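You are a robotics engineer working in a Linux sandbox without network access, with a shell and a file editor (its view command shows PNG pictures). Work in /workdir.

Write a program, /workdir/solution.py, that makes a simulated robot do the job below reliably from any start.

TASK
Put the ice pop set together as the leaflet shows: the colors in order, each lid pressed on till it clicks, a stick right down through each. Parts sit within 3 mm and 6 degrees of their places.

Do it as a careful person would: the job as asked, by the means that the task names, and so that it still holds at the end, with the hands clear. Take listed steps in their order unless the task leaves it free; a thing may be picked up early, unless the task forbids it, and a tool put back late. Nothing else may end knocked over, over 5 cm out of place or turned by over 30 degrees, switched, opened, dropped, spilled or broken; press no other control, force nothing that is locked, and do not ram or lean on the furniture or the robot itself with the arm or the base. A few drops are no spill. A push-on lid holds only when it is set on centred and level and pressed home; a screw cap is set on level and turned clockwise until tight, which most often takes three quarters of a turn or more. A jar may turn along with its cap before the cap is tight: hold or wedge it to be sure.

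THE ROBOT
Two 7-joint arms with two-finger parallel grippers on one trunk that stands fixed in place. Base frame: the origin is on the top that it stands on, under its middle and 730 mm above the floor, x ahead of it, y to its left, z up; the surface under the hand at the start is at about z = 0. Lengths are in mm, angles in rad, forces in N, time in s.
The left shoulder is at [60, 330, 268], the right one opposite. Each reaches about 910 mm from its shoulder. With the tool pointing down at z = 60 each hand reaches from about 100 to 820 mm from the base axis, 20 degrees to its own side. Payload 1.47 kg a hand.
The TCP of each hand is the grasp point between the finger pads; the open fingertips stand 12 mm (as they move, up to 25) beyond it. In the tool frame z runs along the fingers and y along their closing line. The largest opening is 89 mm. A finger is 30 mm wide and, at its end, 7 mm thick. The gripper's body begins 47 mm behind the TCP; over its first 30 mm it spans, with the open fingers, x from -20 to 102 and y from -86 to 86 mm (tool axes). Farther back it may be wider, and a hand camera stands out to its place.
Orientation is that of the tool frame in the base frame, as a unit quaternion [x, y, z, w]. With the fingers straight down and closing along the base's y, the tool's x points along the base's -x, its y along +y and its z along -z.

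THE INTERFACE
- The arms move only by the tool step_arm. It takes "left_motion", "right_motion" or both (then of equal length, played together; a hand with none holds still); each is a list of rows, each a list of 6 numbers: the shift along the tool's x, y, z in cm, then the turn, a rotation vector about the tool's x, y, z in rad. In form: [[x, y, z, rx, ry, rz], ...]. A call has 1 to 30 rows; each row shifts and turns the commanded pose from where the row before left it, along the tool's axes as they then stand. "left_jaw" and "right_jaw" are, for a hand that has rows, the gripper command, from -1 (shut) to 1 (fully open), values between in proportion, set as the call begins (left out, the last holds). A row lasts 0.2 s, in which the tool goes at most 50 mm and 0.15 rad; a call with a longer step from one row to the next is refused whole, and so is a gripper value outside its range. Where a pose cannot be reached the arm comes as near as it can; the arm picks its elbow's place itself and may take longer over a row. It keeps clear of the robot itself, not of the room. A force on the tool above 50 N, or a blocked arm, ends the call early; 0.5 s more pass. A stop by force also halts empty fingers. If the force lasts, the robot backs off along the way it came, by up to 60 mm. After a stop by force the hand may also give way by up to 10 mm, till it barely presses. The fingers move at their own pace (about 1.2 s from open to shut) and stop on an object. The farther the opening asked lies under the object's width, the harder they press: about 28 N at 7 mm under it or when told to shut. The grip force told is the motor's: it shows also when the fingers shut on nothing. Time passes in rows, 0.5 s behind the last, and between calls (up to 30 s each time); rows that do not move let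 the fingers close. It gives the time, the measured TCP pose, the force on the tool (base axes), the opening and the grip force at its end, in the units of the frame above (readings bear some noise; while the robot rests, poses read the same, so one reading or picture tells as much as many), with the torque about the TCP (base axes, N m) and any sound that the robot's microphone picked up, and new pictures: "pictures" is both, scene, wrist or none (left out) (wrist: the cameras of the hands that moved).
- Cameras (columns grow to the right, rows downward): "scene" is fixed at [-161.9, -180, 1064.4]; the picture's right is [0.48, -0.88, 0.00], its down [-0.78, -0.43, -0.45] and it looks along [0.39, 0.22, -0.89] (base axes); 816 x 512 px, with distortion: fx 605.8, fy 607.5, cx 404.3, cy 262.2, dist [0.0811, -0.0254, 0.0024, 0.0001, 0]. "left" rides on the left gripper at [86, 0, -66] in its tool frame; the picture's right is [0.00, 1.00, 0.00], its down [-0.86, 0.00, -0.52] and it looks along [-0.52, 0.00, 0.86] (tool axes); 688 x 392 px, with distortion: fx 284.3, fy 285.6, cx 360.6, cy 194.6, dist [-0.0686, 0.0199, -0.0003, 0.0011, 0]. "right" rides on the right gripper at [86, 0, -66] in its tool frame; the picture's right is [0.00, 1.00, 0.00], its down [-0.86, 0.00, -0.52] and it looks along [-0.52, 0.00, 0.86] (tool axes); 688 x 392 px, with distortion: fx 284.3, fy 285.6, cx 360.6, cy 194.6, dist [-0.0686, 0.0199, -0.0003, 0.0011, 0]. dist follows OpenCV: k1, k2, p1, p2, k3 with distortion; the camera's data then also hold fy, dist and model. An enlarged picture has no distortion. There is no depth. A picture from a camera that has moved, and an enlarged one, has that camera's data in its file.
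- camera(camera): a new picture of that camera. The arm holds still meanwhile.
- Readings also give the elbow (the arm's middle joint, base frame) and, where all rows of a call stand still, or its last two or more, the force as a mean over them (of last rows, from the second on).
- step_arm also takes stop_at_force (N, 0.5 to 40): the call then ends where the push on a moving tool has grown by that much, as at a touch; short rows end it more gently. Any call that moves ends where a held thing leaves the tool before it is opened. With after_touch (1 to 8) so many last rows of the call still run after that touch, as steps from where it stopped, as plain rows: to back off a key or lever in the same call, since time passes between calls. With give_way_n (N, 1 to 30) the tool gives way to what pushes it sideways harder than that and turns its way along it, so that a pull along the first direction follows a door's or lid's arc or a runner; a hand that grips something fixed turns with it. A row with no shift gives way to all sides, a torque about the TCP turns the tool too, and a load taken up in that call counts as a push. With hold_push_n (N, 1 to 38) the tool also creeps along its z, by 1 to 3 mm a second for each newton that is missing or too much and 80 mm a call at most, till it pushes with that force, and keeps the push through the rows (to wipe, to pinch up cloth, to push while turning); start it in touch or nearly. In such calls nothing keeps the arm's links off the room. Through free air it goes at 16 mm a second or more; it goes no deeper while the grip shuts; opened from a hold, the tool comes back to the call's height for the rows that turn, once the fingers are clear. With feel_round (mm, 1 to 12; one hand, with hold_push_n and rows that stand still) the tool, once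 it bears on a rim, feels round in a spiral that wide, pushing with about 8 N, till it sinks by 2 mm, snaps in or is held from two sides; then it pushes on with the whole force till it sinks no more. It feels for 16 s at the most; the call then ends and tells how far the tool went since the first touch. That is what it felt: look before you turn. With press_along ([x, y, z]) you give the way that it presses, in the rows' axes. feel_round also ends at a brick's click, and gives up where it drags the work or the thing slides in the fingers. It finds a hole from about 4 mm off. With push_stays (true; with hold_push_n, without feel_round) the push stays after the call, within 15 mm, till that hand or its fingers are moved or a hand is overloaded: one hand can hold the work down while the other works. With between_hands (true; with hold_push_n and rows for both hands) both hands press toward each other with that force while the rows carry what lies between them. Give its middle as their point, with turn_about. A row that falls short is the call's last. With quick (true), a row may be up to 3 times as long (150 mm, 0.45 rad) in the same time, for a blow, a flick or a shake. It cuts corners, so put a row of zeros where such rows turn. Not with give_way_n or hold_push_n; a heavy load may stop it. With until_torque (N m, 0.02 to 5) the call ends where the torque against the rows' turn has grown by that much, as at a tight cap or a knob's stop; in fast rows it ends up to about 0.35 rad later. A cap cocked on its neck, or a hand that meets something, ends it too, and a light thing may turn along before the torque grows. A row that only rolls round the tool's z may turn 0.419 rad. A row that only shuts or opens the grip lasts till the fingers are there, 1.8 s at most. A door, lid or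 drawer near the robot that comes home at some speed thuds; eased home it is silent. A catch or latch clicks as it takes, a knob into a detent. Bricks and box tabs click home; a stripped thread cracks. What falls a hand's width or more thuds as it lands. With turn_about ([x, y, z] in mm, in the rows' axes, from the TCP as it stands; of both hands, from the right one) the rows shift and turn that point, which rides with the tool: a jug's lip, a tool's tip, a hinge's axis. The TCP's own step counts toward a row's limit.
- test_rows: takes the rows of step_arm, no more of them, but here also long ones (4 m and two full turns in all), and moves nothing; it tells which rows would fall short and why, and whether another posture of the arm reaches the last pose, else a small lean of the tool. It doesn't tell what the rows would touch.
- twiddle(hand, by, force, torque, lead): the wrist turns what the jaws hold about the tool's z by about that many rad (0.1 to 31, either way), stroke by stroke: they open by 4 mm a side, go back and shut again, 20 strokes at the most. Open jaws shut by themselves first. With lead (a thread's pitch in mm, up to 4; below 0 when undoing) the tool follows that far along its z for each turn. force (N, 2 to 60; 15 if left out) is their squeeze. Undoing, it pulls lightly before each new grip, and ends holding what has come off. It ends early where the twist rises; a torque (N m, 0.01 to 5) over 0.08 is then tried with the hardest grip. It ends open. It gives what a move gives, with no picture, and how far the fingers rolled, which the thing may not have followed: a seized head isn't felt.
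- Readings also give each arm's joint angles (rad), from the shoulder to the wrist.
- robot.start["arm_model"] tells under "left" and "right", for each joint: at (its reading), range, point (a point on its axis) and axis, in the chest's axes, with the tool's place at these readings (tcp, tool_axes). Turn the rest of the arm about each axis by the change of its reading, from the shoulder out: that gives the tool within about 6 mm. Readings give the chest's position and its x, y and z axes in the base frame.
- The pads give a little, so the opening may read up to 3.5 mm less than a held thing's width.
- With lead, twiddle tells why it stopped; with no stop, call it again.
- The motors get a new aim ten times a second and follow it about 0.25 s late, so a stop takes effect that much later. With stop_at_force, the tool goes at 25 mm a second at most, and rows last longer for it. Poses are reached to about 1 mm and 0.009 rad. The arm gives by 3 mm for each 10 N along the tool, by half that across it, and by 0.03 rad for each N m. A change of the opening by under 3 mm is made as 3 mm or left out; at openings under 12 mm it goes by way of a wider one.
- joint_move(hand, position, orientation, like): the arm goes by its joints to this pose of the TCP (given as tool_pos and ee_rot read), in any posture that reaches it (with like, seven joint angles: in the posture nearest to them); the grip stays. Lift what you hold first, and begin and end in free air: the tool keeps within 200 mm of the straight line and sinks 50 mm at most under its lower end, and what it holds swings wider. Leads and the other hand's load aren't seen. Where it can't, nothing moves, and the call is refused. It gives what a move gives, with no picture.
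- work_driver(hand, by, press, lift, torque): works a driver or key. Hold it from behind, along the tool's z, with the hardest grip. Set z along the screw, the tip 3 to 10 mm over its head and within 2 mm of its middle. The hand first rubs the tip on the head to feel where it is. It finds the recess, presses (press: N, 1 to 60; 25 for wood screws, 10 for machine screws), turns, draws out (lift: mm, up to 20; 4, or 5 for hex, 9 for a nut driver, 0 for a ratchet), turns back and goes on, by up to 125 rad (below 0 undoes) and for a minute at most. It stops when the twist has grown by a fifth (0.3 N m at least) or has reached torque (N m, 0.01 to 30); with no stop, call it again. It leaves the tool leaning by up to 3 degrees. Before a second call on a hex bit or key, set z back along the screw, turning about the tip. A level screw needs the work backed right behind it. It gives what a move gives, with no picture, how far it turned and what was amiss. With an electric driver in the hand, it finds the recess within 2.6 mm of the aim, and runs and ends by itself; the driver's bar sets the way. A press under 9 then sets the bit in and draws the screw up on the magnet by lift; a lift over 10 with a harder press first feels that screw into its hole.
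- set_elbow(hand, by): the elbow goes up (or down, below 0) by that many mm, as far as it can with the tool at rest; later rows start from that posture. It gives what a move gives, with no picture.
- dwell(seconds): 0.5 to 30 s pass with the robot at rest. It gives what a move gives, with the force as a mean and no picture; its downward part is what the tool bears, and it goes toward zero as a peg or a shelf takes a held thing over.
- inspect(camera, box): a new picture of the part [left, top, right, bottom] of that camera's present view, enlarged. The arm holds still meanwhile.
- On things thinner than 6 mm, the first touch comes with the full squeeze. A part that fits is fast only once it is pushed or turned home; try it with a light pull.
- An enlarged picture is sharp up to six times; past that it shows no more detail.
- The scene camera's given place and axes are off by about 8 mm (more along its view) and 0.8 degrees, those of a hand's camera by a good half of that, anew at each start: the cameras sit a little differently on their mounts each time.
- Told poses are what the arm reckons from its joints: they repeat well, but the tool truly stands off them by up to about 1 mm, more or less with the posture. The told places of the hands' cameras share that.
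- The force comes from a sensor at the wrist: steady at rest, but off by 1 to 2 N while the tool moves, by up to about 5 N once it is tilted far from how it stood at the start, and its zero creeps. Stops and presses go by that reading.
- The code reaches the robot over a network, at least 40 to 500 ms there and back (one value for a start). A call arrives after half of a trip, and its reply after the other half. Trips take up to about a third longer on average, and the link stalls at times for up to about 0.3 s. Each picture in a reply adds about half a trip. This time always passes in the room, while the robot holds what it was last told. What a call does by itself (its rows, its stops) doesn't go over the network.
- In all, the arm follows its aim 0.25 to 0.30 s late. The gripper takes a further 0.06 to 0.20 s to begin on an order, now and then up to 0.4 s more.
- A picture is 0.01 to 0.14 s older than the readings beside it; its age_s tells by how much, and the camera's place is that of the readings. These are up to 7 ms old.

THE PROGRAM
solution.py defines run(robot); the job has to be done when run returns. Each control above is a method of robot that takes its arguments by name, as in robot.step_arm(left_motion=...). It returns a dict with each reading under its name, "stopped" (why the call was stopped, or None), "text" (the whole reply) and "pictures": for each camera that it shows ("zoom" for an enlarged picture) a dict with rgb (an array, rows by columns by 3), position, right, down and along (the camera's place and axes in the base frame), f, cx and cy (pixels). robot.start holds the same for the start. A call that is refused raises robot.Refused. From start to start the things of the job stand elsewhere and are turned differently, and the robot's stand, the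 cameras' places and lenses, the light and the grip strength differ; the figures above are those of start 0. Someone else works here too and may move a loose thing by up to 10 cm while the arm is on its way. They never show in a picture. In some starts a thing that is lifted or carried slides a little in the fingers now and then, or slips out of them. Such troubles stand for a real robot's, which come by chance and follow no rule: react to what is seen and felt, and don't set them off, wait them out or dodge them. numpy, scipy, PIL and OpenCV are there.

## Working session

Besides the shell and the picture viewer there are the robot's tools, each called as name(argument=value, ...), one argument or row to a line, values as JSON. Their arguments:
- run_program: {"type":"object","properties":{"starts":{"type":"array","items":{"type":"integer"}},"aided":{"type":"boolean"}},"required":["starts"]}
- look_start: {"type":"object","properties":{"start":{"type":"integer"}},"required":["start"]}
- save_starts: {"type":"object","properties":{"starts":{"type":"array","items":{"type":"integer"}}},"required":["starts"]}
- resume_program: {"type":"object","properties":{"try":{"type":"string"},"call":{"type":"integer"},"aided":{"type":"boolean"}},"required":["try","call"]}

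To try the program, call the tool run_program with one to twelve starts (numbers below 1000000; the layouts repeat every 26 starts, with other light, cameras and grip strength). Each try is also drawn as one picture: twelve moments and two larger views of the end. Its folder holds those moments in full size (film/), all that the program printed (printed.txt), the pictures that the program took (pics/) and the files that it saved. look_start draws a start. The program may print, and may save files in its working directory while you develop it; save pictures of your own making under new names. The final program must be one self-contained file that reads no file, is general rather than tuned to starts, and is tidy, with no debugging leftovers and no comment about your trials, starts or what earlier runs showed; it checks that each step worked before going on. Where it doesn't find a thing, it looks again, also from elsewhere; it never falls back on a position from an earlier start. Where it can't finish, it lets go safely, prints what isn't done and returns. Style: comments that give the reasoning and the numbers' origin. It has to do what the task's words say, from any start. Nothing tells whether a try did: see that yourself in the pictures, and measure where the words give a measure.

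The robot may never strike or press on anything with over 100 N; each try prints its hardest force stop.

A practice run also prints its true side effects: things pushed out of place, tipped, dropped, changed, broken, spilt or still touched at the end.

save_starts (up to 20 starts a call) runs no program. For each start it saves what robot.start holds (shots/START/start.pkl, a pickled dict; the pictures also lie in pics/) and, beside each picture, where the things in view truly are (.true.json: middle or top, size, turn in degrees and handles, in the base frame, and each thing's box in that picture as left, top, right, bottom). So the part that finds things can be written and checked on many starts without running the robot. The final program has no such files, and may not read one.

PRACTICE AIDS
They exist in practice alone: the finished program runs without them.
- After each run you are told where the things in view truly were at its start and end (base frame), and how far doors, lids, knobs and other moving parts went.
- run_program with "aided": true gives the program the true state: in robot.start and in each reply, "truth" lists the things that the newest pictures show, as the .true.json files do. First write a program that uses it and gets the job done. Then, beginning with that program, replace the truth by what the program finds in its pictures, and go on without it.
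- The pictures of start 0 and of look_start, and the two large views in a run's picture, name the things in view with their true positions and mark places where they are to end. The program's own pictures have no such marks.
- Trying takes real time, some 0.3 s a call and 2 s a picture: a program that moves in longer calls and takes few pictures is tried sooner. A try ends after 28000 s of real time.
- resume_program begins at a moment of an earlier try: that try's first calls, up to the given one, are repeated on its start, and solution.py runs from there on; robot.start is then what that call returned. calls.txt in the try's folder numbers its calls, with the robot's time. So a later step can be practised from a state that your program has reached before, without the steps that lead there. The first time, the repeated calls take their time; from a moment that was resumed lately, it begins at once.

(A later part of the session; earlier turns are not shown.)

```bash
cd /workdir && cat src/e_arms.py src/f_robot.py
```

```text
# ---------------------------------------------------------------------------------------------
# The arms: kinematics, clearance and ways through the room
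# ---------------------------------------------------------------------------------------------

JOINT_MARGIN = 0.06     # rad kept from each joint's ends, so that small corrections still fit
ROOM_MARGIN = 14.0      # what the arm's links keep from everything, over what the fingers keep
TRAVEL_MARGIN = 28.0    # on long moves, which the robot does not follow exactly

# The stand between the arms: the camera mast's bracket, its foot and its leaning pole.
MAST = [Thing("robot", Shape([box((-130, 74), (-29, 29), (55, 97)), lathe((50, 0), (50, 60))]),
              pose=np.eye(4)),
        capsule((5, 0, 95), (-270, 0, 950), 28)]
# An arm's foot, column and shoulder, and the plugs at its back.
COLUMN = Shape([lathe((64, 0), (64, 14)), lathe((50, 14), (50, 200)), lathe((85, 200), (85, 325)),
                box((-100, -40), (-32, 32), (10, 60))])
# The robot keeps each arm about 30 mm from the other, as test_rows tells.
ARM_MARGIN = 30.0
COLUMN_KEEP_OUT = Shape([lathe((72, 0), (72, 50)), lathe((50 + ARM_MARGIN, 50), (50 + ARM_MARGIN, 175)),
                         lathe((85 + ARM_MARGIN, 175), (85 + ARM_MARGIN, 345)), COLUMN.pieces[-1]])


def hand_balls(gap):
    """(x, y, z, radius) of balls that fill the hand, in the tool frame. All but the fingers
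    are made larger than they are by part of the room's margin."""
    tip, half = fingertip_reach(gap), gap / 2
    balls = []
    for side in (-1, 1):
        balls += [(x, side * (half + 3.5), tip - back, 3.5)
                  for x in (-11.5, -4, 4, 11.5) for back in (3.5, 11, 19, 28)]
        balls += [(x, side * (half + 6), tip - back, 7) for x in (-6, 6) for back in (22, 34)]
        balls += [(0, side * (half + 6), tip - 48, 16), (0, side * (half + 16), tip - 64, 20),
                  (0, side * max(half + 16, 45), -66, 26), (0, side * 34, -88, 36)]
    balls += [(0, 0, -70, 26), (-18, 0, -108, 44), (0, 0, -150, 50), (0, 0, -195, 52),
              (86, 0, -67, 24), (72, 0, -98, 22), (50, 0, -128, 24)]
    return np.array(balls, float)


def load_balls(shape, grip):
    """Balls that fill a held part, in the tool frame."""
    balls = []
    for piece in shape.pieces:
        half = piece.size[:3] + piece.size[3] * np.array([1, 1, 0])
        radius = max(half.min(), 8.0) if piece.size[3] == 0 else piece.size[3]
        spans = np.maximum(half - radius, 0)
        axes = [np.linspace(-span, span, 1 + int(np.ceil(2 * span / max(1.5 * radius, 15))))
                for span in spans]
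        balls += [(*carry(grip, piece.middle + offset), radius) for offset in itertools.product(*axes)]
    return np.array(balls)


class Kinematics:
    """One arm's joints, for many postures at once."""

    # Balls that fill the arm, as the scene camera shows it: each lies that share of the way between
    # two points of the skeleton, that far out along the elbow's axis, and has that radius.
    BALLS = ((0, 1, 0.4, 0, 80), (0, 1, 0.7, 0, 55), (2, 3, 0, 0, 50), (2, 3, 0, 70, 50), (2, 3, 0.5, 80, 42),
             (2, 3, 1, 70, 48), (2, 3, 1, 0, 55), (3, 4, 0.33, 0, 60), (3, 4, 0.67, 0, 65), (4, 5, 0, 0, 62),
             (4, 5, 1, 0, 55))

    def __init__(self, start, hand):
        model = start["arm_model"][hand]
        chest = frame(start["chest position"])
        chest[:3, :3] = np.array(start["chest axes"]).T
        self.zero = np.array(model["at"])
        self.low, self.high = np.array(model["range"]).T + [[JOINT_MARGIN], [-JOINT_MARGIN]]
        self.points = carry(chest, model["point"])
        self.axes = unit(np.array(model["axis"]) @ chest[:3, :3].T)
        tool = frame(model["tcp"])
        tool[:3, :3] = Rotation.from_matrix(np.array(model["tool_axes"]).T).as_matrix()
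        self.tool = chest @ tool
        self.shoulder = self.points[0]
        foot = frame(self.shoulder - 268 * UP)
        self.column, self.keep_out = Thing("robot", COLUMN, pose=foot), Thing("robot", COLUMN_KEEP_OUT, pose=foot)

    def forward(self, joints):
        """The tool's poses, and the joints' points and axes, for rows of joint angles."""
        joints = np.atleast_2d(joints)
        turn, shift = np.tile(np.eye(3), (len(joints), 1, 1)), np.zeros((len(joints), 3))
        points, axes = [], []
        for point, axis, angle in zip(self.points, self.axes, (joints - self.zero).T):
            points.append(turn @ point + shift)
            axes.append(turn @ axis)
            cross = np.cross(np.eye(3), axis)
            turn = turn @ (np.eye(3) + np.sin(angle)[:, None, None] * cross
                           + (1 - np.cos(angle))[:, None, None] * (cross @ cross))
            shift = points[-1] - turn @ point
        poses = np.tile(np.eye(4), (len(joints), 1, 1))
        poses[:, :3, :3], poses[:, :3, 3] = turn, shift
        return poses @ self.tool, np.stack(points, 1), np.stack(axes, 1)

    def solve(self, targets):
        """Joint angles for tool poses, elbow up and in the arm's own upright plane, and whether
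        each is reached within the joints' ranges."""
        targets = np.array(targets).reshape(-1, 4, 4)
        wrists = targets[:, :3, 3] - 247 * targets[:, :3, 2] - self.shoulder
        joints = np.tile([0, 0.1, 0, 1.8, 0, 1.2, 0], (len(targets), 1))
        joints[:, 0] = np.arctan2(wrists[:, 1], wrists[:, 0]) * np.sign(self.axes[0, 2])
        poses, _, axes = self.forward(joints)
        roll = poses[:, :3, :3].transpose(0, 2, 1) @ targets[:, :3, :3]
        joints[:, 6] = (np.arctan2(roll[:, 1, 0] - roll[:, 0, 1], roll[:, 0, 0] + roll[:, 1, 1])
                        * np.sign((axes[:, 6] * poses[:, :3, 2]).sum(1)))
        free = [0, 1, 3, 4, 5, 6]
        busy = np.arange(len(targets))
        for _ in range(25):
            poses, points, axes = self.forward(joints[busy])
            error = np.c_[(targets[busy, :3, 3] - poses[:, :3, 3]) / 300,
                          np.cross(poses[:, :3, :3], targets[busy, :3, :3], axis=1).sum(2) / 2]
            slope = np.concatenate([np.cross(axes, poses[:, None, :3, 3] - points) / 300, axes], 2)[:, free]
            step = np.linalg.solve(slope @ slope.transpose(0, 2, 1) + 1e-3 * np.eye(6),
                                   slope @ error[..., None])[..., 0]
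            joints[np.ix_(busy, free)] += step / np.maximum(abs(step).max(1, keepdims=True) / 0.4, 1)
            busy = busy[abs(error).max(1) > 5e-4]
            if not len(busy):
                break
        joints[:, [0, 6]] = wrapped(joints[:, [0, 6]], 2 * np.pi)
        reached = ((joints > self.low) & (joints < self.high)).all(1) & (joints[:, 3] > 0.55)   # not stretched out
        reached[busy] = False
        return joints, reached

    def skeleton(self, joints):
        """Tool poses, the line from the shoulder over the elbow to the flange, and the direction
        in which the elbow's housing stands out."""
        poses, points, axes = self.forward(joints)
        away = unit(((points[:, 4] - points[:, 3]) * axes[:, 4]).sum(1, keepdims=True) * axes[:, 4])
        line = np.stack([points[:, 1], points[:, 2], points[:, 3], points[:, 4] - 250 * away,
                         points[:, 4], poses[:, :3, 3] - 235 * poses[:, :3, 2]], 1)
        return poses, line, -np.sign(self.axes[0, 2]) * axes[:, 3]

    def links(self, joints, keep_out=False):
        """The arm as things, or the space that the other arm has to leave to it. The last three
        are its wrist and hand."""
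        (pose,), (line,), (out,) = self.skeleton(joints)
        body, camera, tcp = carry(pose, [(0, 0, -60), (86, 0, -67), (0, 0, 0)])
        links = [(line[0], line[1], 80), (line[2] + 35 * out, line[3] + 35 * out, 85), (line[3], line[4], 65),
                 (line[4], line[5], 62), (line[5], body, 75), (camera, tcp, 35)]
        return ([self.keep_out if keep_out else self.column]
                + [capsule(start, end, radius + keep_out * ARM_MARGIN / 2) for start, end, radius in links])


class Room:
    """What one arm has to keep clear of, with the hand open by gap and these balls as its load.
    The hand also keeps above the level floor."""

    def __init__(self, kinematics, things, walls, gap, load=(), floor=0.0):
        self.kinematics, self.walls, self.floor = kinematics, walls, floor
        self.solids, self.column = Solids(things), Solids([kinematics.column])
        self.balls = np.vstack([hand_balls(gap), np.reshape(load, (-1, 4))])

    def clearance(self, joints, grasping=False):
        """The least distance in each posture. Grasping fingers may come close to what is below them."""
        kin = self.kinematics
        poses, line, out = kin.skeleton(joints)
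        hand = self.balls[:, :3] @ poses[:, :3, :3].transpose(0, 2, 1) + poses[:, None, :3, 3]
        arm = np.stack([line[:, a] + share * (line[:, b] - line[:, a]) + aside * out
                        for a, b, share, aside, _ in kin.BALLS], 1)
        centres = np.concatenate([arm, hand], 1)
        radii = np.r_[[ball[4] + ROOM_MARGIN for ball in kin.BALLS], self.balls[:, 3]]
        gaps, tips = np.empty(centres.shape[:2]), grasping & (radii < 10)
        for group in (radii > 30, radii <= 30):
            gaps[:, group] = self.solids.distance((centres + 3 * tips[:, None] * UP)[:, group], radii[group].max() + 40)
        gaps -= radii
        for normal, place in self.walls:
            gaps = np.minimum(gaps, place - ROOM_MARGIN - centres @ normal - radii)
        height = centres[..., 2] - radii
        height[:, len(kin.BALLS):] -= self.floor
        gaps = np.minimum(gaps, np.where(tips & (height > 0.5), np.inf, height))
        upper = line[:, 1:2] - line[:, :1]
        share = np.clip(((hand - line[:, :1]) * upper).sum(2) / (upper ** 2).sum(2), 0, 1)
        own = np.minimum(np.linalg.norm(hand - line[:, :1] - share[..., None] * upper, axis=2) - 60,
                         self.column.distance(hand, 100)) - self.balls[:, 3]
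        return np.minimum(np.minimum(gaps.min(1), own.min(1)), 40.0)

    def way(self, start, goal, margin, attempt):
        """Postures to pass on the way from start to goal, each reached from the last by turning
        the joints evenly; None if there is no such way. It is the shortest way through a net
        of postures above and around the two, whose links are tested as they are needed."""
        kin = self.kinematics
        ends = self.clearance([start, goal])
        targets = []
        for pose in kin.forward([start, goal])[0]:
            outward = unit((pose[:3, 3] - kin.shoulder) * (1, 1, 0))
            targets += [shifted(pose, rise * UP + out * outward)
                        for rise in (0, 60, 130, 220) for out in (0, -70, 70) if rise or out]
        near, reached = kin.solve(targets)
        nodes = [start, goal, *near[reached]]
        # Between them the fingers point down, 220 to 400 mm out from the shoulder and 300 to 540 up.
        # Later attempts add postures drawn by lot, which also lead round the two ends.
        swings = np.linspace(start[0] + start[2], goal[0], 5)
        folds = ((-0.65, 2.3), (-0.25, 2.1), (-0.4, 1.85), (-0.55, 1.6))
        grid = [(swing, *fold, roll) for swing, fold, roll in
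                itertools.product(swings, folds, np.linspace(start[6], goal[6], 3))]
        lot = np.random.default_rng(attempt)
        grid += list(lot.uniform((swings.min() - 0.6, -0.8, 1.4, min(start[6], goal[6]) - 0.5),
                                 (swings.max() + 0.6, 0.1, 2.9, max(start[6], goal[6]) + 0.5),
                                 (150 * bool(attempt), 4)))
        nodes += [np.clip((swing, lift, 0, bend, 0, np.pi - lift - bend, roll), kin.low, kin.high)
                  for swing, lift, bend, roll in grid]
        nodes = np.array(nodes)
        # Counting long links dearer than their length keeps the tests on those likely to be free.
        lengths = np.linalg.norm((nodes[:, None] - nodes) * (1, 1, 0.7, 0.8, 0.4, 0.4, 0.25), axis=2)
        lengths = lengths ** (1.7 if attempt else 1) + 0.25
        if attempt > 1:
            lengths[0, 1] = np.inf
        tight = 2 + np.flatnonzero(self.clearance(nodes[2:]) < min(margin, ends.min()))
        lengths[tight] = lengths[:, tight] = np.inf
        tested = set()
        for _ in range(700 if attempt else 150):
            costs, before = dijkstra(np.where(np.isfinite(lengths), lengths, 0), indices=0,
                                     return_predecessors=True)
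            if not np.isfinite(costs[1]):
                return None
            chain = [1]
            while chain[0]:
                chain.insert(0, before[chain[0]])
            for a, b in zip(chain, chain[1:]):
                if (a, b) not in tested:
                    share = np.linspace(0, 1, 6 + int(abs(nodes[b] - nodes[a]).max() / 0.06))
                    postures = nodes[a] + share[:, None] * (nodes[b] - nodes[a])
                    # Near its two ends the way may be as tight as they are.
                    places = kin.forward(np.vstack([start, goal, postures]))[0][:, :3, 3]
                    away = np.linalg.norm(places[2:, None] - places[:2], axis=2)
                    need = np.minimum((ends - 3 + 0.1 * away).min(1), margin)
                    if (self.clearance(postures) < need).any():
                        lengths[a, b] = np.inf
                        break
                    tested.add((a, b))
            else:
                return list(nodes[chain[1:]])
        return None


# ---------------------------------------------------------------------------------------------
# The robot in its room: moving and taking pictures
# ---------------------------------------------------------------------------------------------

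WIDEST = 88.8           # the opening at a jaw command of 1
LOOKING_GAP = 10.0      # nearly shut fingers hide the least of the picture


class Arm:
    """One arm, as the latest readings tell it."""

    def __init__(self, hand, start, readings):
        self.hand, self.readings = hand, readings
        self.kinematics = Kinematics(start, hand)
        self.mount = np.eye(4)      # the camera's true pose in its told one
        self.view = None            # its latest wide picture
        self.load = None
        self.parked = False

    @property
    def pose(self):
        pose = frame(self.readings[self.hand + "_tool_pos"])
        pose[:3, :3] = Rotation.from_quat(self.readings[self.hand + "_ee_rot"]).as_matrix()
        return pose

    @property
    def joints(self):
        return np.array(self.readings[self.hand + "_joint angles"], float)

    @property
    def gap(self):
        return self.readings[self.hand + "_finger_gap"]

    @property
    def force(self):
        return np.array(self.readings[self.hand + "_contact_force"], float)


def rows_through(poses, stride, swing=0.1):
    """step_arm's rows along straight lines through the poses, at most stride mm and swing rad a row."""
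    rows = []
    for here, there in zip(poses, poses[1:]):
        change = inverse(here) @ there
        turn = Rotation.from_matrix(change[:3, :3]).as_rotvec()
        count = int(np.ceil(max(distance(here, there) / stride, np.linalg.norm(turn) / swing, 1e-6)))
        for k in range(count):
            shift = Rotation.from_rotvec(turn * k / count).inv().apply(change[:3, 3]) / count
            rows.append([*(shift / 10).tolist(), *(turn / count).tolist()])
    return rows


class Workplace:
    """The robot, and what it knows of the things around it."""

    def __init__(self, robot):
        self.robot = robot
        self.readings = dict(robot.start)
        self.arms = [Arm(hand, robot.start, self.readings) for hand in HANDS]
        self.fixed = MAST + [arm.kinematics.column for arm in self.arms]
        self.things = []
        self.sides = []             # of the table
        self.floor = 0.0            # the hands keep above this level
        self.at_rest = True

    def call(self, control, **arguments):
        self.readings.update(getattr(self.robot, control)(**arguments))
        self.at_rest = control == "dwell"
        for arm in self.arms:
            part = arm.load
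            if part:
                part.pose = arm.pose @ part.grip
                if arm.gap < 1.5 or "left the tool" in (self.readings["stopped"] or ""):
                    arm.load = None
                    raise Dropped(part, "slipped out of the hand")

    @property
    def walls(self):
        """A wall rises from the table's far edge, and the robot may stand at an angle to it. So
        each edge that faces within 70 degrees of straight ahead is taken for a wall."""
        return [(normal, place) for normal, place, _ in self.sides if normal[0] > 0.34]

    def other(self, arm):
        return self.arms[arm is self.arms[0]]

    def known(self, *but):
        return [thing for thing in self.things if thing.pose is not None and thing not in but]

    def links(self, arm):
        """What this arm's camera may see of the robot."""
        other = self.other(arm)
        return MAST + arm.kinematics.links(arm.joints)[:-3] + other.kinematics.links(other.joints)

    def room(self, arm, gap, but=(), load=(), floor=None):
        """The room for a plan; the other arm will make way, all but its column."""
        fixed = MAST + [self.other(arm).kinematics.keep_out]
        return Room(arm.kinematics, self.known(arm.load, *but) + fixed, self.walls, gap, load,
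                    self.floor if floor is None else floor)

    def reach(self, arm, poses):
        """Joint angles for the poses, and which are reached. A hand swings about 450 mm wide of
        its shoulder, so it cannot get past a wall that is closer than that."""
        kin = arm.kinematics
        joints, reached = kin.solve(poses)
        for normal, place in self.walls:
            if place - kin.shoulder @ normal < 450:
                facing = np.arctan2(normal[1], normal[0]) * np.sign(kin.axes[0, 2])
                reached &= (joints[:, 0] > facing) == (arm.joints[0] + arm.joints[2] > facing)
        return joints, reached

    # Moving ------------------------------------------------------------------------------------

    def glide(self, arm, *poses, stride=35.0, gap=None, pause=0, **options):
        """Short straight moves. They count from the measured pose, so they also take up what the
        arm lags behind its aim."""
        rows = rows_through([arm.pose, *poses], stride) + [[0.0] * 6] * pause
        if gap is not None:
            options[arm.hand + "_jaw"] = float(np.clip(2 * gap / WIDEST - 1, -1, 1))
        arm.parked = False
        for first in range(0, len(rows), 30):
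            self.call("step_arm", **{arm.hand + "_motion": rows[first:first + 30]}, **options)
            if self.readings["stopped"]:
                break
        self.at_rest = pause > 1
        return not self.readings["stopped"]

    def can_glide(self, arm, *poses):
        rows = rows_through([arm.pose, *poses], np.inf, np.inf)
        reply = self.robot.test_rows(**{arm.hand + "_motion": rows[:30]})
        note("test_rows", reply["text"][:150])
        return len(rows) <= 30 and "short: row" not in reply["text"]

    def set_jaws(self, arm, gap):
        parked = arm.parked
        self.glide(arm, gap=gap, pause=1)
        arm.parked = parked

    def travel(self, arm, pose):
        """A long move, by the joints, round everything that is known."""
        kin, other = arm.kinematics, self.other(arm)
        (goal,), (reached,) = kin.solve(pose)
        load = load_balls(arm.load.shape, arm.load.grip) if arm.load else ()
        obstacles = self.known(arm.load) + MAST + other.kinematics.links(other.joints, True)
        room = Room(kin, obstacles, self.walls, arm.gap, load, self.floor)
        arm.parked = False
        for share, attempt in ((1, 0), (1, 1), (0.5, 0), (0.5, 2), (0.5, 3)) * reached.item():
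            way = room.way(arm.joints, goal, share * TRAVEL_MARGIN, attempt)
            if not way:
                continue
            # joint_move keeps near the straight line, so wide swings go in pieces.
            stops = [like for a, b in zip([arm.joints] + way, way)
                     for like in np.linspace(a, b, 2 + int(abs(b - a)[:6].max() / 1.1))[1:]]
            if all(self.turn_joints(arm, *stop) for stop in zip([*kin.forward(stops)[0][:-1], pose], stops)):
                return
        raise Blocked(f"the {arm.hand} arm finds no way to {np.round(pose[:3, 3])}")

    def turn_joints(self, arm, pose, like):
        """Tells whether it got there. Close to the robot itself joint_move refuses; rows may
        still take the same way."""
        try:
            self.call("joint_move", hand=arm.hand, position=pose[:3, 3].tolist(), like=like.tolist(),
                      orientation=Rotation.from_matrix(pose[:3, :3]).as_quat().tolist())
        except self.robot.Refused:
            postures = np.linspace(arm.joints, like, 3 + int(abs(like - arm.joints).max() / 0.15))
            poses = [*arm.kinematics.forward(postures[1:-1])[0], pose]
            if not self.can_glide(arm, *poses):
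                return False
            self.glide(arm, *poses, stride=25.0, pause=2)
        if self.readings["stopped"]:
            raise Blocked(f"the {arm.hand} arm was stopped: {self.readings['stopped']}")
        return distance(arm.pose, pose) < 10 and abs(arm.joints - like).max() < 0.7

    def park(self, arm, postures=None):
        """Swings the arm away from the work, and clear of these postures of the other arm."""
        kin, other = arm.kinematics, self.other(arm)
        postures = [other.joints] if postures is None else postures

        def spare(things):
            return Room(other.kinematics, things, [], WIDEST / 2).clearance(postures, True).min()

        if arm.parked and spare(kin.links(arm.joints, True)) > spare([kin.keep_out]) - 5:
            return
        side = np.sign(kin.shoulder[1])
        poses, joints = self.stations(arm, [
            tool_down(carry(frame(kin.shoulder * (1, 1, 0), side * bearing), (radius, 0, z)), side * bearing + 180)
            for bearing in range(-140, 161, 20)
            for radius, z in ((220, 540), (300, 400), (370, 400), (440, 400), (320, 560))])
        if len(poses):
            places = poses[:, :3, 3]
            # Far from the work and the other arm, but not stretched out over the table's edge.
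            costs = (-np.minimum(np.linalg.norm(places[:, :2] - (300, -150 * side), axis=1), 750) / 30
                     + np.linalg.norm(places[:, :2] - kin.shoulder[:2], axis=1) / 50
                     + abs(joints - arm.joints)[:, :4].sum(1)
                     - [spare(kin.links(each, True)) for each in joints])
            for k in costs.argsort()[:3]:
                try:
                    self.travel(arm, poses[k])
                except Blocked:
                    continue
                arm.parked = True
                return
        raise Blocked(f"there is no place to park the {arm.hand} arm")

    def go(self, arm, pose, postures=None):
        """Travels there once the other arm has made way for that, or for these postures."""
        self.park(self.other(arm), arm.kinematics.solve(pose)[0] if postures is None else postures)
        self.travel(arm, pose)

    # Looking -----------------------------------------------------------------------------------

    def settle(self):
        """A picture is older than its camera's told place, so the arm has to be still."""
        if not self.at_rest:
            self.call("dwell", seconds=0.5)

    def look(self, arm):
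        self.settle()
        picture = self.robot.camera(camera=arm.hand)["pictures"][arm.hand]
        arm.view = View(picture, arm.mount, arm.gap, robot=self.links(arm), arm=arm)
        return arm.view

    def zoom(self, arm, points, margin):
        """An enlarged picture of these points and margin mm around them; None if out of view."""
        self.settle()
        wide = arm.view.from_tool(arm.pose)
        wide.remount(arm.mount)
        pixels = wide.project(points)
        border = margin * wide.scale_at(points.mean(0)) + 5
        size = np.array([wide.width, wide.height])
        low, high = np.clip([pixels.min(0) - border, pixels.max(0) + border], 0, size - 1)
        if (high - low < 12).any():
            return None
        # The enlarged picture has the wide one's shape; more than six times shows nothing new.
        half = size * np.clip(((high - low) / size).max(), 1 / 6, 1) / 2
        middle = np.clip((low + high) / 2, half, size - half)
        window = [int(v) for v in (*np.ceil(middle - half), *np.floor(middle + half))]
        picture = self.robot.inspect(camera=arm.hand, box=window)["pictures"]["zoom"]
        return View(picture, arm.mount, arm.gap, arm.view.gray, self.links(arm), arm)

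    def stations(self, arm, poses):
        """Those of the poses that the empty hand can go to with room to spare, and their joints."""
        joints, reached = self.reach(arm, poses)
        if reached.any():
            reached[reached] = self.room(arm, arm.gap).clearance(joints[reached]) > TRAVEL_MARGIN
        return np.array(poses)[reached], joints[reached]
```

```bash
cd /workdir && cat src/g_survey.py src/h_planning.py
```

```text
# ---------------------------------------------------------------------------------------------
# Finding the set
# ---------------------------------------------------------------------------------------------

HEADROOM = 330.0        # a hand this high clears the leaflet, the tallest thing on the table
RACK_TOP = 160.0        # of the sticks in the finished set


class Survey(Workplace):
    """Knows the parts of the set and finds them on the table."""

    def __init__(self, robot):
        super().__init__(robot)
        self.board = Thing("leaflet", BOARD, "white")
        self.tray = Thing("tray", TRAY, "teal")
        self.block = Thing("stick block", BLOCK, "brown")
        self.plate = Thing("rack plate", PLATE, "white")
        self.stands = [Thing("stand", STAND, "white") for _ in range(2)]
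        self.molds = [Thing(colour + " mold", MOLD, colour) for colour in COLOURS]
        self.lids = [Thing(colour + " lid", LID, colour) for colour in COLOURS]
        self.sticks = [Thing("stick", STICK, "wood") for _ in COLOURS]
        for k, stick in enumerate(self.sticks):
            stick.base, stick.offset = self.block, frame((STICK_PITCH * (k - 2), 0, BLOCK_HOLE_FLOOR))
        # Large things come first: once found, they no longer confuse the search for the others.
        self.things = [self.board, self.tray, self.block, *self.sticks, self.plate, *self.molds,
                       *self.lids, *self.stands]
        self.cells = np.array(list(itertools.product(range(-240, 900, 60), range(-780, 781, 60), [20])), float)

    def find_everything(self):
        views = []
        for arm in self.arms:
            arm.view = View(self.robot.start["pictures"][arm.hand], arm.mount, arm.gap, robot=self.links(arm), arm=arm)
            views.append(arm.view)
        for arm in self.arms:
            self.glide(arm, shifted(arm.pose, max(HEADROOM + 30 - arm.pose[2, 3], 0) * UP), gap=LOOKING_GAP,
                       pause=5)
            views.append(self.look(arm))
        self.sides = find_table(views)
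        self.floor = HEADROOM - 50      # until the leaflet is found, it might be anywhere
        interest = np.ones(len(self.cells))
        for arm in self.arms:
            views += self.look_further(interest, [arm], 4)
            self.sides = find_table(views) or self.sides
        views = views[2:]
        self.identify(views, self.things)
        self.search(views, interest, [self.board, self.tray, self.plate])
        self.floor = STICK_LENGTH + 10
        for arm in self.arms[::-1]:
            self.calibrate(arm)
        # The same pictures show more once the cameras' true places are known.
        for view in views:
            view.remount(view.arm.mount)
        for thing in self.things:
            thing.pose = None
        self.search(views, interest, self.things)
        self.floor = 0.0

    def look_further(self, interest, arms, count=1):
        """Takes those pictures from above that show the most of the table's cells of interest,
        and lowers the interest in what they show."""
        shoulders = np.array([arm.kinematics.shoulder for arm in self.arms])
        wanted = np.linalg.norm(self.cells[:, None, :2] - shoulders[:, :2], axis=2).min(1) < 780
        wanted &= self.on_table(self.cells)
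        fixed = Solids(self.fixed + [self.board] * (self.board.pose is not None))
        options, shows = [], []
        for arm in arms:
            foot = arm.kinematics.shoulder * (1, 1, 0)
            bearings = np.sign(foot[1]) * np.arange(-120, 91, 15)
            poses = [tool_down(carry(frame(foot, bearing), (radius, 0, HEADROOM + 45)), bearing + turn, 31)
                     for bearing in bearings for radius in (260, 400, 540) for turn in (90, 180, 270)]
            for pose, joints in zip(*self.stations(arm, poses)):
                if pose[1, 3] * np.sign(foot[1]) > -120:      # the far side is the other arm's
                    view = arm.view.from_tool(pose)
                    shown = unit(self.cells - view.eye)[:, 2] ** 4 * wanted
                    shown[shown < 0.1] = 0
                    shown[shown > 0] *= view.sees(self.cells[shown > 0], fixed, 50)
                    options.append((arm, pose, joints))
                    shows.append(shown)
        chosen = []
        while options and len(chosen) < count:
            chosen.append((np.array(shows) @ interest).argmax())
            interest *= 1 - 0.8 * shows[chosen[-1]]
            shows[chosen[-1]] = 0 * interest
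        views = []
        for arm, pose, _ in sorted((options[k] for k in chosen),
                                   key=lambda option: abs(option[2][0] - 2.5)):
            try:
                self.go(arm, pose)
            except Blocked:
                continue
            if arm.gap > LOOKING_GAP + 5:
                self.set_jaws(arm, LOOKING_GAP)
            views.append(self.look(arm))
        return views

    def search(self, views, interest, things):
        """Looks for those of the things that have no pose, in more pictures if need be."""
        for attempt in range(7):
            self.identify(views, [thing for thing in things if thing.pose is None])
            missing = [thing.name for thing in things if thing.pose is None]
            if not missing:
                return
            if attempt < 6:
                views += self.look_further(interest, [arm for arm in self.arms if not arm.load], 2)
        raise Trouble("not found: " + ", ".join(missing))

    def find_again(self, thing):
        """Looks for a thing that has been moved or dropped, first near where it was. One that
        stood in the tray or the block may have gone along with that."""
        interest = 0.02 + np.exp(-(np.linalg.norm(self.cells - thing.middle * (1, 1, 0), axis=1) / 130) ** 2)
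        floor, self.floor = self.floor, RACK_TOP + 10
        try:
            views = self.look_further(interest, [arm for arm in self.arms if not arm.load], 3)
            for sought in filter(None, (thing.base, thing)):
                group = [sought] + [rider for rider in self.things if rider.base is sought]
                before = [member.pose for member in group]
                for member, pose in zip(group, before):
                    member.pose, member.former, member.offset = None, pose, inverse(before[0]) @ pose
                try:
                    self.search(views, interest, [sought])
                    if sought.shape in FALLEN and (lean_of(sought.pose) > 1 or sought.pose[2, 3] > 1):
                        self.look_closely(sought)
                finally:
                    # What stands where it stood, in the tray or the block, keeps its finer measure.
                    moved = sought.pose is not None and (
                        (sought is thing and not thing.base) or distance(sought.pose, before[0]) > 6
                        or lean_of(sought.pose) > 10)
                    for member, pose in zip(group, before) if not moved else ():
                        member.pose = pose
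                if moved:
                    sought.base, sought.seated = None, False
                    return
        finally:
            self.floor = floor

    def look_closely(self, part):
        """Enlarged pictures from several sides tell better how a fallen part lies."""
        for arm in sorted(self.arms, key=lambda arm: np.linalg.norm(arm.kinematics.shoulder - part.middle)):
            if not arm.load and (views := self.circle(arm, part)):
                part.former, part.pose = part.pose, None
                self.identify(views, [part])
                part.pose = part.former if part.pose is None else part.pose
                return

    def on_table(self, points):
        inside = np.linalg.norm(points[..., :2], axis=-1) < 1000
        for normal, place, seen in self.sides:
            inside &= points @ normal < place + (0 if seen else 300)
        return inside

    def identify(self, views, things):
        """Gives those of the things a pose that the views show well enough."""
        for thing in things:
            if thing.pose is not None:
                continue
            astray = thing.former is not None and thing.shape in FALLEN
            leans = [BOARD_LEAN if thing is self.board else 0] * (thing.shape is not STICK)
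            search = Search(views, thing, self.known(thing), self.on_table)
            score, pose = max(map(search.on_the_table, leans + (FALLEN[thing.shape] if astray else [])),
                              key=lambda pair: pair[0], default=(0, None))
            spread = (4, 4, 0, 0, 0, 3 * (bool(thing.shape.period) or astray))
            # With more freedom any pose fits a little better, so a propped one must fit clearly better.
            if astray and (propped := search.anywhere())[0] > score + 0.07:
                note("propped", round(score, 2), pose)
                (score, pose), spread = propped, (3, 3, 3, 4, 4, 4)
            if score > 0.38:
                pose, share = fit(views, thing.at(pose), Solids(self.known(thing)), spread,
                                  frame(thing.at(pose).middle, yaw_of(pose)))
                thing.pose = restated(thing.shape, pose)
                note("identify", thing.name, round(score, 2), round(float(share), 2), thing.pose)
            else:
                note("not identified", thing.name, round(score, 2), pose)
            if thing in (self.tray, self.block) and thing.pose is not None:
                if thing.former is not None and thing.pose[:3, 0] @ thing.former[:3, 0] < 0:
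                    thing.pose = thing.pose @ frame(yaw=180)
                for rider in self.things:
                    if rider.base is thing:
                        rider.pose = thing.pose @ rider.offset

    def circle(self, arm, thing):
        """Enlarged pictures of a thing, with what stands in it, from up to four unlike sides;
        none if the hand cannot get to three."""
        if arm.gap > LOOKING_GAP + 5:
            self.set_jaws(arm, LOOKING_GAP)
        group = [thing] + [rider for rider in self.things if rider.base is thing]
        corners = np.vstack([carry(member.pose, member.shape.corners) for member in group])
        poses = []
        for yaw, tilt, reach in itertools.product(range(0, 360, 20), (0, 25), (200, 260, 340)):
            camera = tool_down((0, 0, 0), yaw, tilt) @ TOOL_TO_CAMERA
            # The fingers are below the picture's middle, so the part goes above it.
            poses.append(tool_down(corners.mean(0) - carry(camera, (0, -0.2 * reach, reach)), yaw, tilt))
        poses, joints = self.stations(arm, poses)
        others = Solids(self.known(*group) + self.fixed)
        points = carry(thing.pose, list(itertools.product(
            *(np.linspace(low, high, 3 + int((high - low) / 35))[1:-1]
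              for low, high in zip(thing.shape.low, thing.shape.high)))))
        view = arm.view.with_gap(arm.gap)
        merit = np.array([view.from_tool(pose).sees(points, others, 8).mean() for pose in poses])
        merit = (merit > 0.6) * (merit - poses[:, 2, 3] / 1000)
        turns = Rotation.from_matrix(poses[:, :3, :3]) if len(poses) else []
        chosen, unlike = [], np.ones(len(poses))
        while len(chosen) < 4 and (merit * unlike > 0.1).any():
            chosen.append((merit * unlike).argmax())
            unlike = np.minimum(unlike, (turns * turns[int(chosen[-1])].inv()).magnitude() / np.pi)
        views = []
        for k in sorted(chosen, key=lambda k: joints[k, 6]) if len(chosen) > 2 else ():
            try:
                self.go(arm, poses[k])
            except Blocked:
                continue
            views += filter(None, [self.zoom(arm, corners, 15)])
        return views if len(views) > 2 else []

    def calibrate(self, arm):
        """Finds where the camera truly sits, from pictures of one part from unlike sides. The
        plate's long crisp edges serve best; the tray does where the plate is hard to get at."""
        for thing in (self.plate, self.tray, self.plate, self.tray):
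            if views := self.circle(arm, thing):
                pose, share, mount = fit(views, thing, Solids(self.known(thing) + self.fixed),
                                         (10, 10, 0.7, 0.1, 0.1, 2), mount=arm.mount)
                note("calibrate", arm.hand, thing.name, len(views), round(float(share), 2), pose, mount)
                if share > 0.6:
                    arm.mount, thing.pose = mount, pose
                    return
        raise Trouble(f"the {arm.hand} camera could not be calibrated")


# ---------------------------------------------------------------------------------------------
# Planning: which hand takes a part, and how
# ---------------------------------------------------------------------------------------------

CRUISE = 100.0          # fingertips and loads travel this high, above the loose parts (82 at most)
SPARE = 16.0            # the jaws come down this much wider than the part
LID_TIPS_BACK = 40.0    # a lid let go on its edge at this lean settles upright; by its shape, up to 64


class Grip:
    """A way to hold a part that has that lean: where it is that wide, at that point of its axis.
    The fingers' lowest corner comes depth mm below the point. A tilted hand reaches nearer or
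    farther, but has less of its pads on the part. A fallen part is taken with the hand tilted
    one way and set upright with it tilted the other, so half its lean is the best tilt."""

    def __init__(self, width, point, depth, yaw, tilt, lean, cost):
        self.width, self.tilt, self.lean = width, tilt, lean
        self.cost = cost + abs(abs(tilt) - lean / 2) / 2
        self.pinch = np.array([0, 0, point], float)
        sin, cos = np.sin(np.radians(tilt)), np.cos(np.radians(tilt))
        # The point lies on the pads, as far from their ends as from their lower sides.
        inset = depth / (cos + abs(sin))
        rest = frame(pitch=lean)
        self.tool = (inverse(rest) @ tool_down(carry(rest, self.pinch), yaw, tilt)
                     @ frame((np.sign(sin) * (15 - inset), 0, inset - fingertip_reach(width))))

    def fits(self, gap):
        """The opening reads up to 3.5 mm under a held thing's width."""
        return max(self.width - 4.5, 2) < gap < self.width + 2


def grips(width, point, depth, yaw=0, tilts=(0, 15, -15, 30, -30), lean=0.0, cost=0.0):
    return [Grip(width, point, depth, yaw, tilt, lean, cost) for tilt in tilts]


# With its camera upward a hand can tilt by 65 degrees over the table, with it downward by 35.
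GRIPS = {
    STAND: (grips(12, 54, 12, yaw=90) + grips(56, 57, 12, cost=6)
            + grips(56, 50, 5.5, tilts=(0, 30, 45, 60), lean=FALLEN[STAND][0])),
    PLATE: grips(56, 5, 3.5, tilts=[0]),
    MOLD: (grips(37, 74, 6.5)                   # by the neck, which stays above the plate
           + grips(43, 64, 14, tilts=(0, 22, 37, 52), lean=FALLEN[MOLD][0])
           + grips(33, 35, 8, yaw=180, tilts=[-45], lean=180)),
    LID: (grips(16, 18.5, 6)                    # by the chimney; the tips press on the deck
          + grips(44.3, 6, 9, tilts=(0, 65), lean=FALLEN[LID][0])
          + grips(44.3, 6, 9, yaw=180, tilts=(0, -35), lean=FALLEN[LID][0])
          + grips(44.3, 6, 7, tilts=[20], lean=180)),
    STICK: (grips(6, STICK_LENGTH - 15, 10)
            + grips(6, STICK_LENGTH - 25, 2.2, tilts=(30, 45, 60), lean=90)
            + grips(6, STICK_LENGTH / 2, 2.2, tilts=(0, 30, 60), lean=90)),
}


class Seat:
    """Where a part goes: at offset from the middle of its supports, depth mm after it enters.
    A seat without supports is a spot on the table; there it may be let go in another pose."""

    def __init__(self, supports, offset, depth=0.0, slanted=None):
        self.supports, self.offset, self.depth, self.slanted = supports, offset, depth, slanted

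    @property
    def pose(self):
        if len(self.supports) == 2:
            first, second = (support.pose[:3, 3] for support in self.supports)
            x, y, _ = second - first
            return frame((first + second) / 2, np.degrees(np.arctan2(y, x))) @ self.offset
        return self.supports[0].pose @ self.offset if self.supports else self.offset

    @property
    def release(self):
        return self.pose if self.slanted is None else self.slanted

    @property
    def rise(self):
        """From seated to the height at which the part arrives."""
        return max(CRUISE - self.pose[2, 3], self.depth + 35) if self.supports else CRUISE


def spot_for(part, place, lean):
    """A seat on the table for a part that is let go with that lean."""
    release = place @ part.shape.lying(lean)
    return Seat([], place @ part.shape.lying(0), slanted=release) if lean < 45 else Seat([], release)


# Which hand takes the part with which grip from which pose, and how the tool stands at both ends.
Plan = collections.namedtuple("Plan", "cost arm grip start pick place seat", defaults=(None, None))


class Planner(Survey):
    """Plans how a part gets to its seat."""

    def __init__(self, robot):
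        super().__init__(robot)
        self.failed = []            # (arm, tool pose) that did not work

    def approach(self, arm, grip, part, pose, rise, but=()):
        """The cost and tool pose of the best way to come straight down on a part that lies so,
        of those that its symmetry allows."""
        tools = np.array([pose @ frame(yaw=turn) @ grip.tool
                          for turn in np.arange(0, 360, part.shape.period or 15)])
        tools = [tool for tool in tools if tool[2, 2] < -0.3 and abs(tool[2, 1]) < 0.35
                 and not any(who is arm and distance(tool, bad) < 25 and angle_between(tool, bad) < 20
                             for who, bad in self.failed)]
        if not tools:
            return np.inf, None
        joints, reached = self.reach(arm, [shifted(tool, height * UP) for tool in tools
                                           for height in (0, 15, rise / 2, rise)])
        joints, reached = joints.reshape(-1, 4, 7), reached.reshape(-1, 4).all(1)
        reached &= abs(np.diff(joints, axis=1)).max((1, 2)) < 0.8
        if not reached.any():
            return np.inf, None
        tools, joints, kin = np.array(tools)[reached], joints[reached], arm.kinematics
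        room = self.room(arm, grip.width + SPARE, [part, *but], floor=0.0)
        clear = room.clearance(joints.reshape(-1, 7), True).reshape(-1, 4)
        slack = np.minimum(joints - kin.low, kin.high - joints).min((1, 2))
        costs = (np.where(clear.min(1) > 2, np.maximum(20 - clear, 0).sum(1) / 2, np.inf)
                 + 40 * np.maximum(0.3 - slack, 0) + 20 * np.maximum(1.1 - joints[..., 3].min(1), 0)
                 + 40 * abs(tools[:, 2, 1]) + abs(joints[:, 0, 6] - arm.joints[6]) / 4)
        return costs.min(), tools[costs.argmin()]

    def ways_to(self, part, pose):
        """The first half of a plan for each way to take the part from that pose, best first."""
        starts = [pose] + [restated(STICK, pose, reverse=True)] * int(part.shape is STICK and lean_of(pose) > 45)
        ways = []
        for start, arm, grip in itertools.product(starts, self.arms, GRIPS[part.shape]):
            if abs(lean_of(start) - grip.lean) < 75:
                cost, tool = self.approach(arm, grip, part, start, CRUISE)
                if np.isfinite(cost):
                    ways.append(Plan(cost + grip.cost, arm, grip, start, tool))
        return sorted(ways, key=lambda way: way.cost)

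    def approach_seat(self, arm, grip, part, seat):
        pressed = part.shape is LID and bool(seat.supports)
        # Only level fingertips press a lid on evenly. A fallen part is first stood on the table,
        # to be taken anew where the camera sees it well; a stick alone cannot stand.
        if (pressed and grip.tilt) or (grip.lean and seat.supports and part.shape is not STICK):
            return np.inf, None
        return self.approach(arm, grip, part, seat.release, seat.rise, seat.supports * pressed)

    def plan(self, part, ways, seat):
        """The best plan to take the part to the seat in one of these ways; None if there is none."""
        best = None
        for way in ways:
            if not (best and best.cost < way.cost):
                cost, place = self.approach_seat(way.arm, way.grip, part, seat)
                if way.cost + cost < (best.cost if best else np.inf):
                    best = way._replace(cost=way.cost + cost, place=place, seat=seat)
        return best

    def free_spots(self, part, lean=0.0):
        """Seats on the table with room round them, those nearest to the part and tray first."""
        spots = np.array(list(itertools.product(range(-100, 640, 30), range(-660, 661, 30), [0.0])))
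        size = abs(carry(part.shape.lying(lean), part.shape.corners)[:, :2]).max()
        room = Solids(self.known(part) + self.fixed).distance(spots + 15 * UP, 300) - size
        for normal, place, _ in self.sides:
            room = np.minimum(room, place - spots @ normal - part.shape.radius - 30)
        detour = sum(np.linalg.norm(spots - thing.pose[:3, 3], axis=1) for thing in (part, self.tray))
        chosen = []
        for k in np.argsort(detour / 8 - np.minimum(room, 70)):
            if room[k] > 30 and all(np.linalg.norm(spots[k] - spot) > 60 for spot in chosen):
                chosen.append(spots[k])
        return [spot_for(part, frame(spot, yaw), lean) for spot in chosen[:25]
                for yaw in np.arange(0, 360 if lean else part.shape.period or 1, 45)]

    def route(self, part, seat):
        """The next move toward the seat; None if there is none. Where no one grip serves both
        ends, that is a move to a free spot from which another grip, or the other hand, goes on.
        A part that cannot be set upright from where it lies is first laid down elsewhere."""
        ways = self.ways_to(part, part.pose)
        best = self.plan(part, ways, seat)
        lowest = best.cost if best else np.inf
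        upright = LID_TIPS_BACK if part.shape is LID and lean_of(part.pose) > 75 else 0
        leans = [upright] * (part.shape is not STICK)
        if part.shape is STICK or lean_of(part.pose) > 10:
            leans += FALLEN[part.shape][:1]
        for lean in leans if ways else ():
            for count, stop in enumerate(self.free_spots(part, lean) if lean == upright or not best else ()):
                if lowest < 40 + 4 * count:
                    break
                goal = seat
                if lean != upright and part.shape is not STICK:
                    goal = spot_for(part, stop.pose @ inverse(part.shape.lying(lean)), upright)
                first = self.plan(part, ways, stop)
                second = first and self.plan(part, self.ways_to(part, stop.pose), goal)
                if second and first.cost + second.cost + 30 < lowest:
                    best, lowest = first, first.cost + second.cost + 30
        return best

    def make_room(self, parts):
        """(part, plan) that takes a loose neighbour of these parts out of their way."""
        def nearness(pose):
            return min(distance(pose, part.pose) for part in parts)

        loose = [thing for thing in self.known(*parts) if thing.shape in (STAND, MOLD, LID) and not thing.seated]
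        for thing in sorted(loose, key=lambda thing: nearness(thing.pose)):
            ways = self.ways_to(thing, thing.pose) if nearness(thing.pose) < 150 else []
            for spot in self.free_spots(thing) if ways else ():
                if nearness(spot.pose) > 180 and (plan := self.plan(thing, ways, spot)):
                    return thing, plan
        raise Blocked(f"no hand can take the {parts[0].name} to its place")
```

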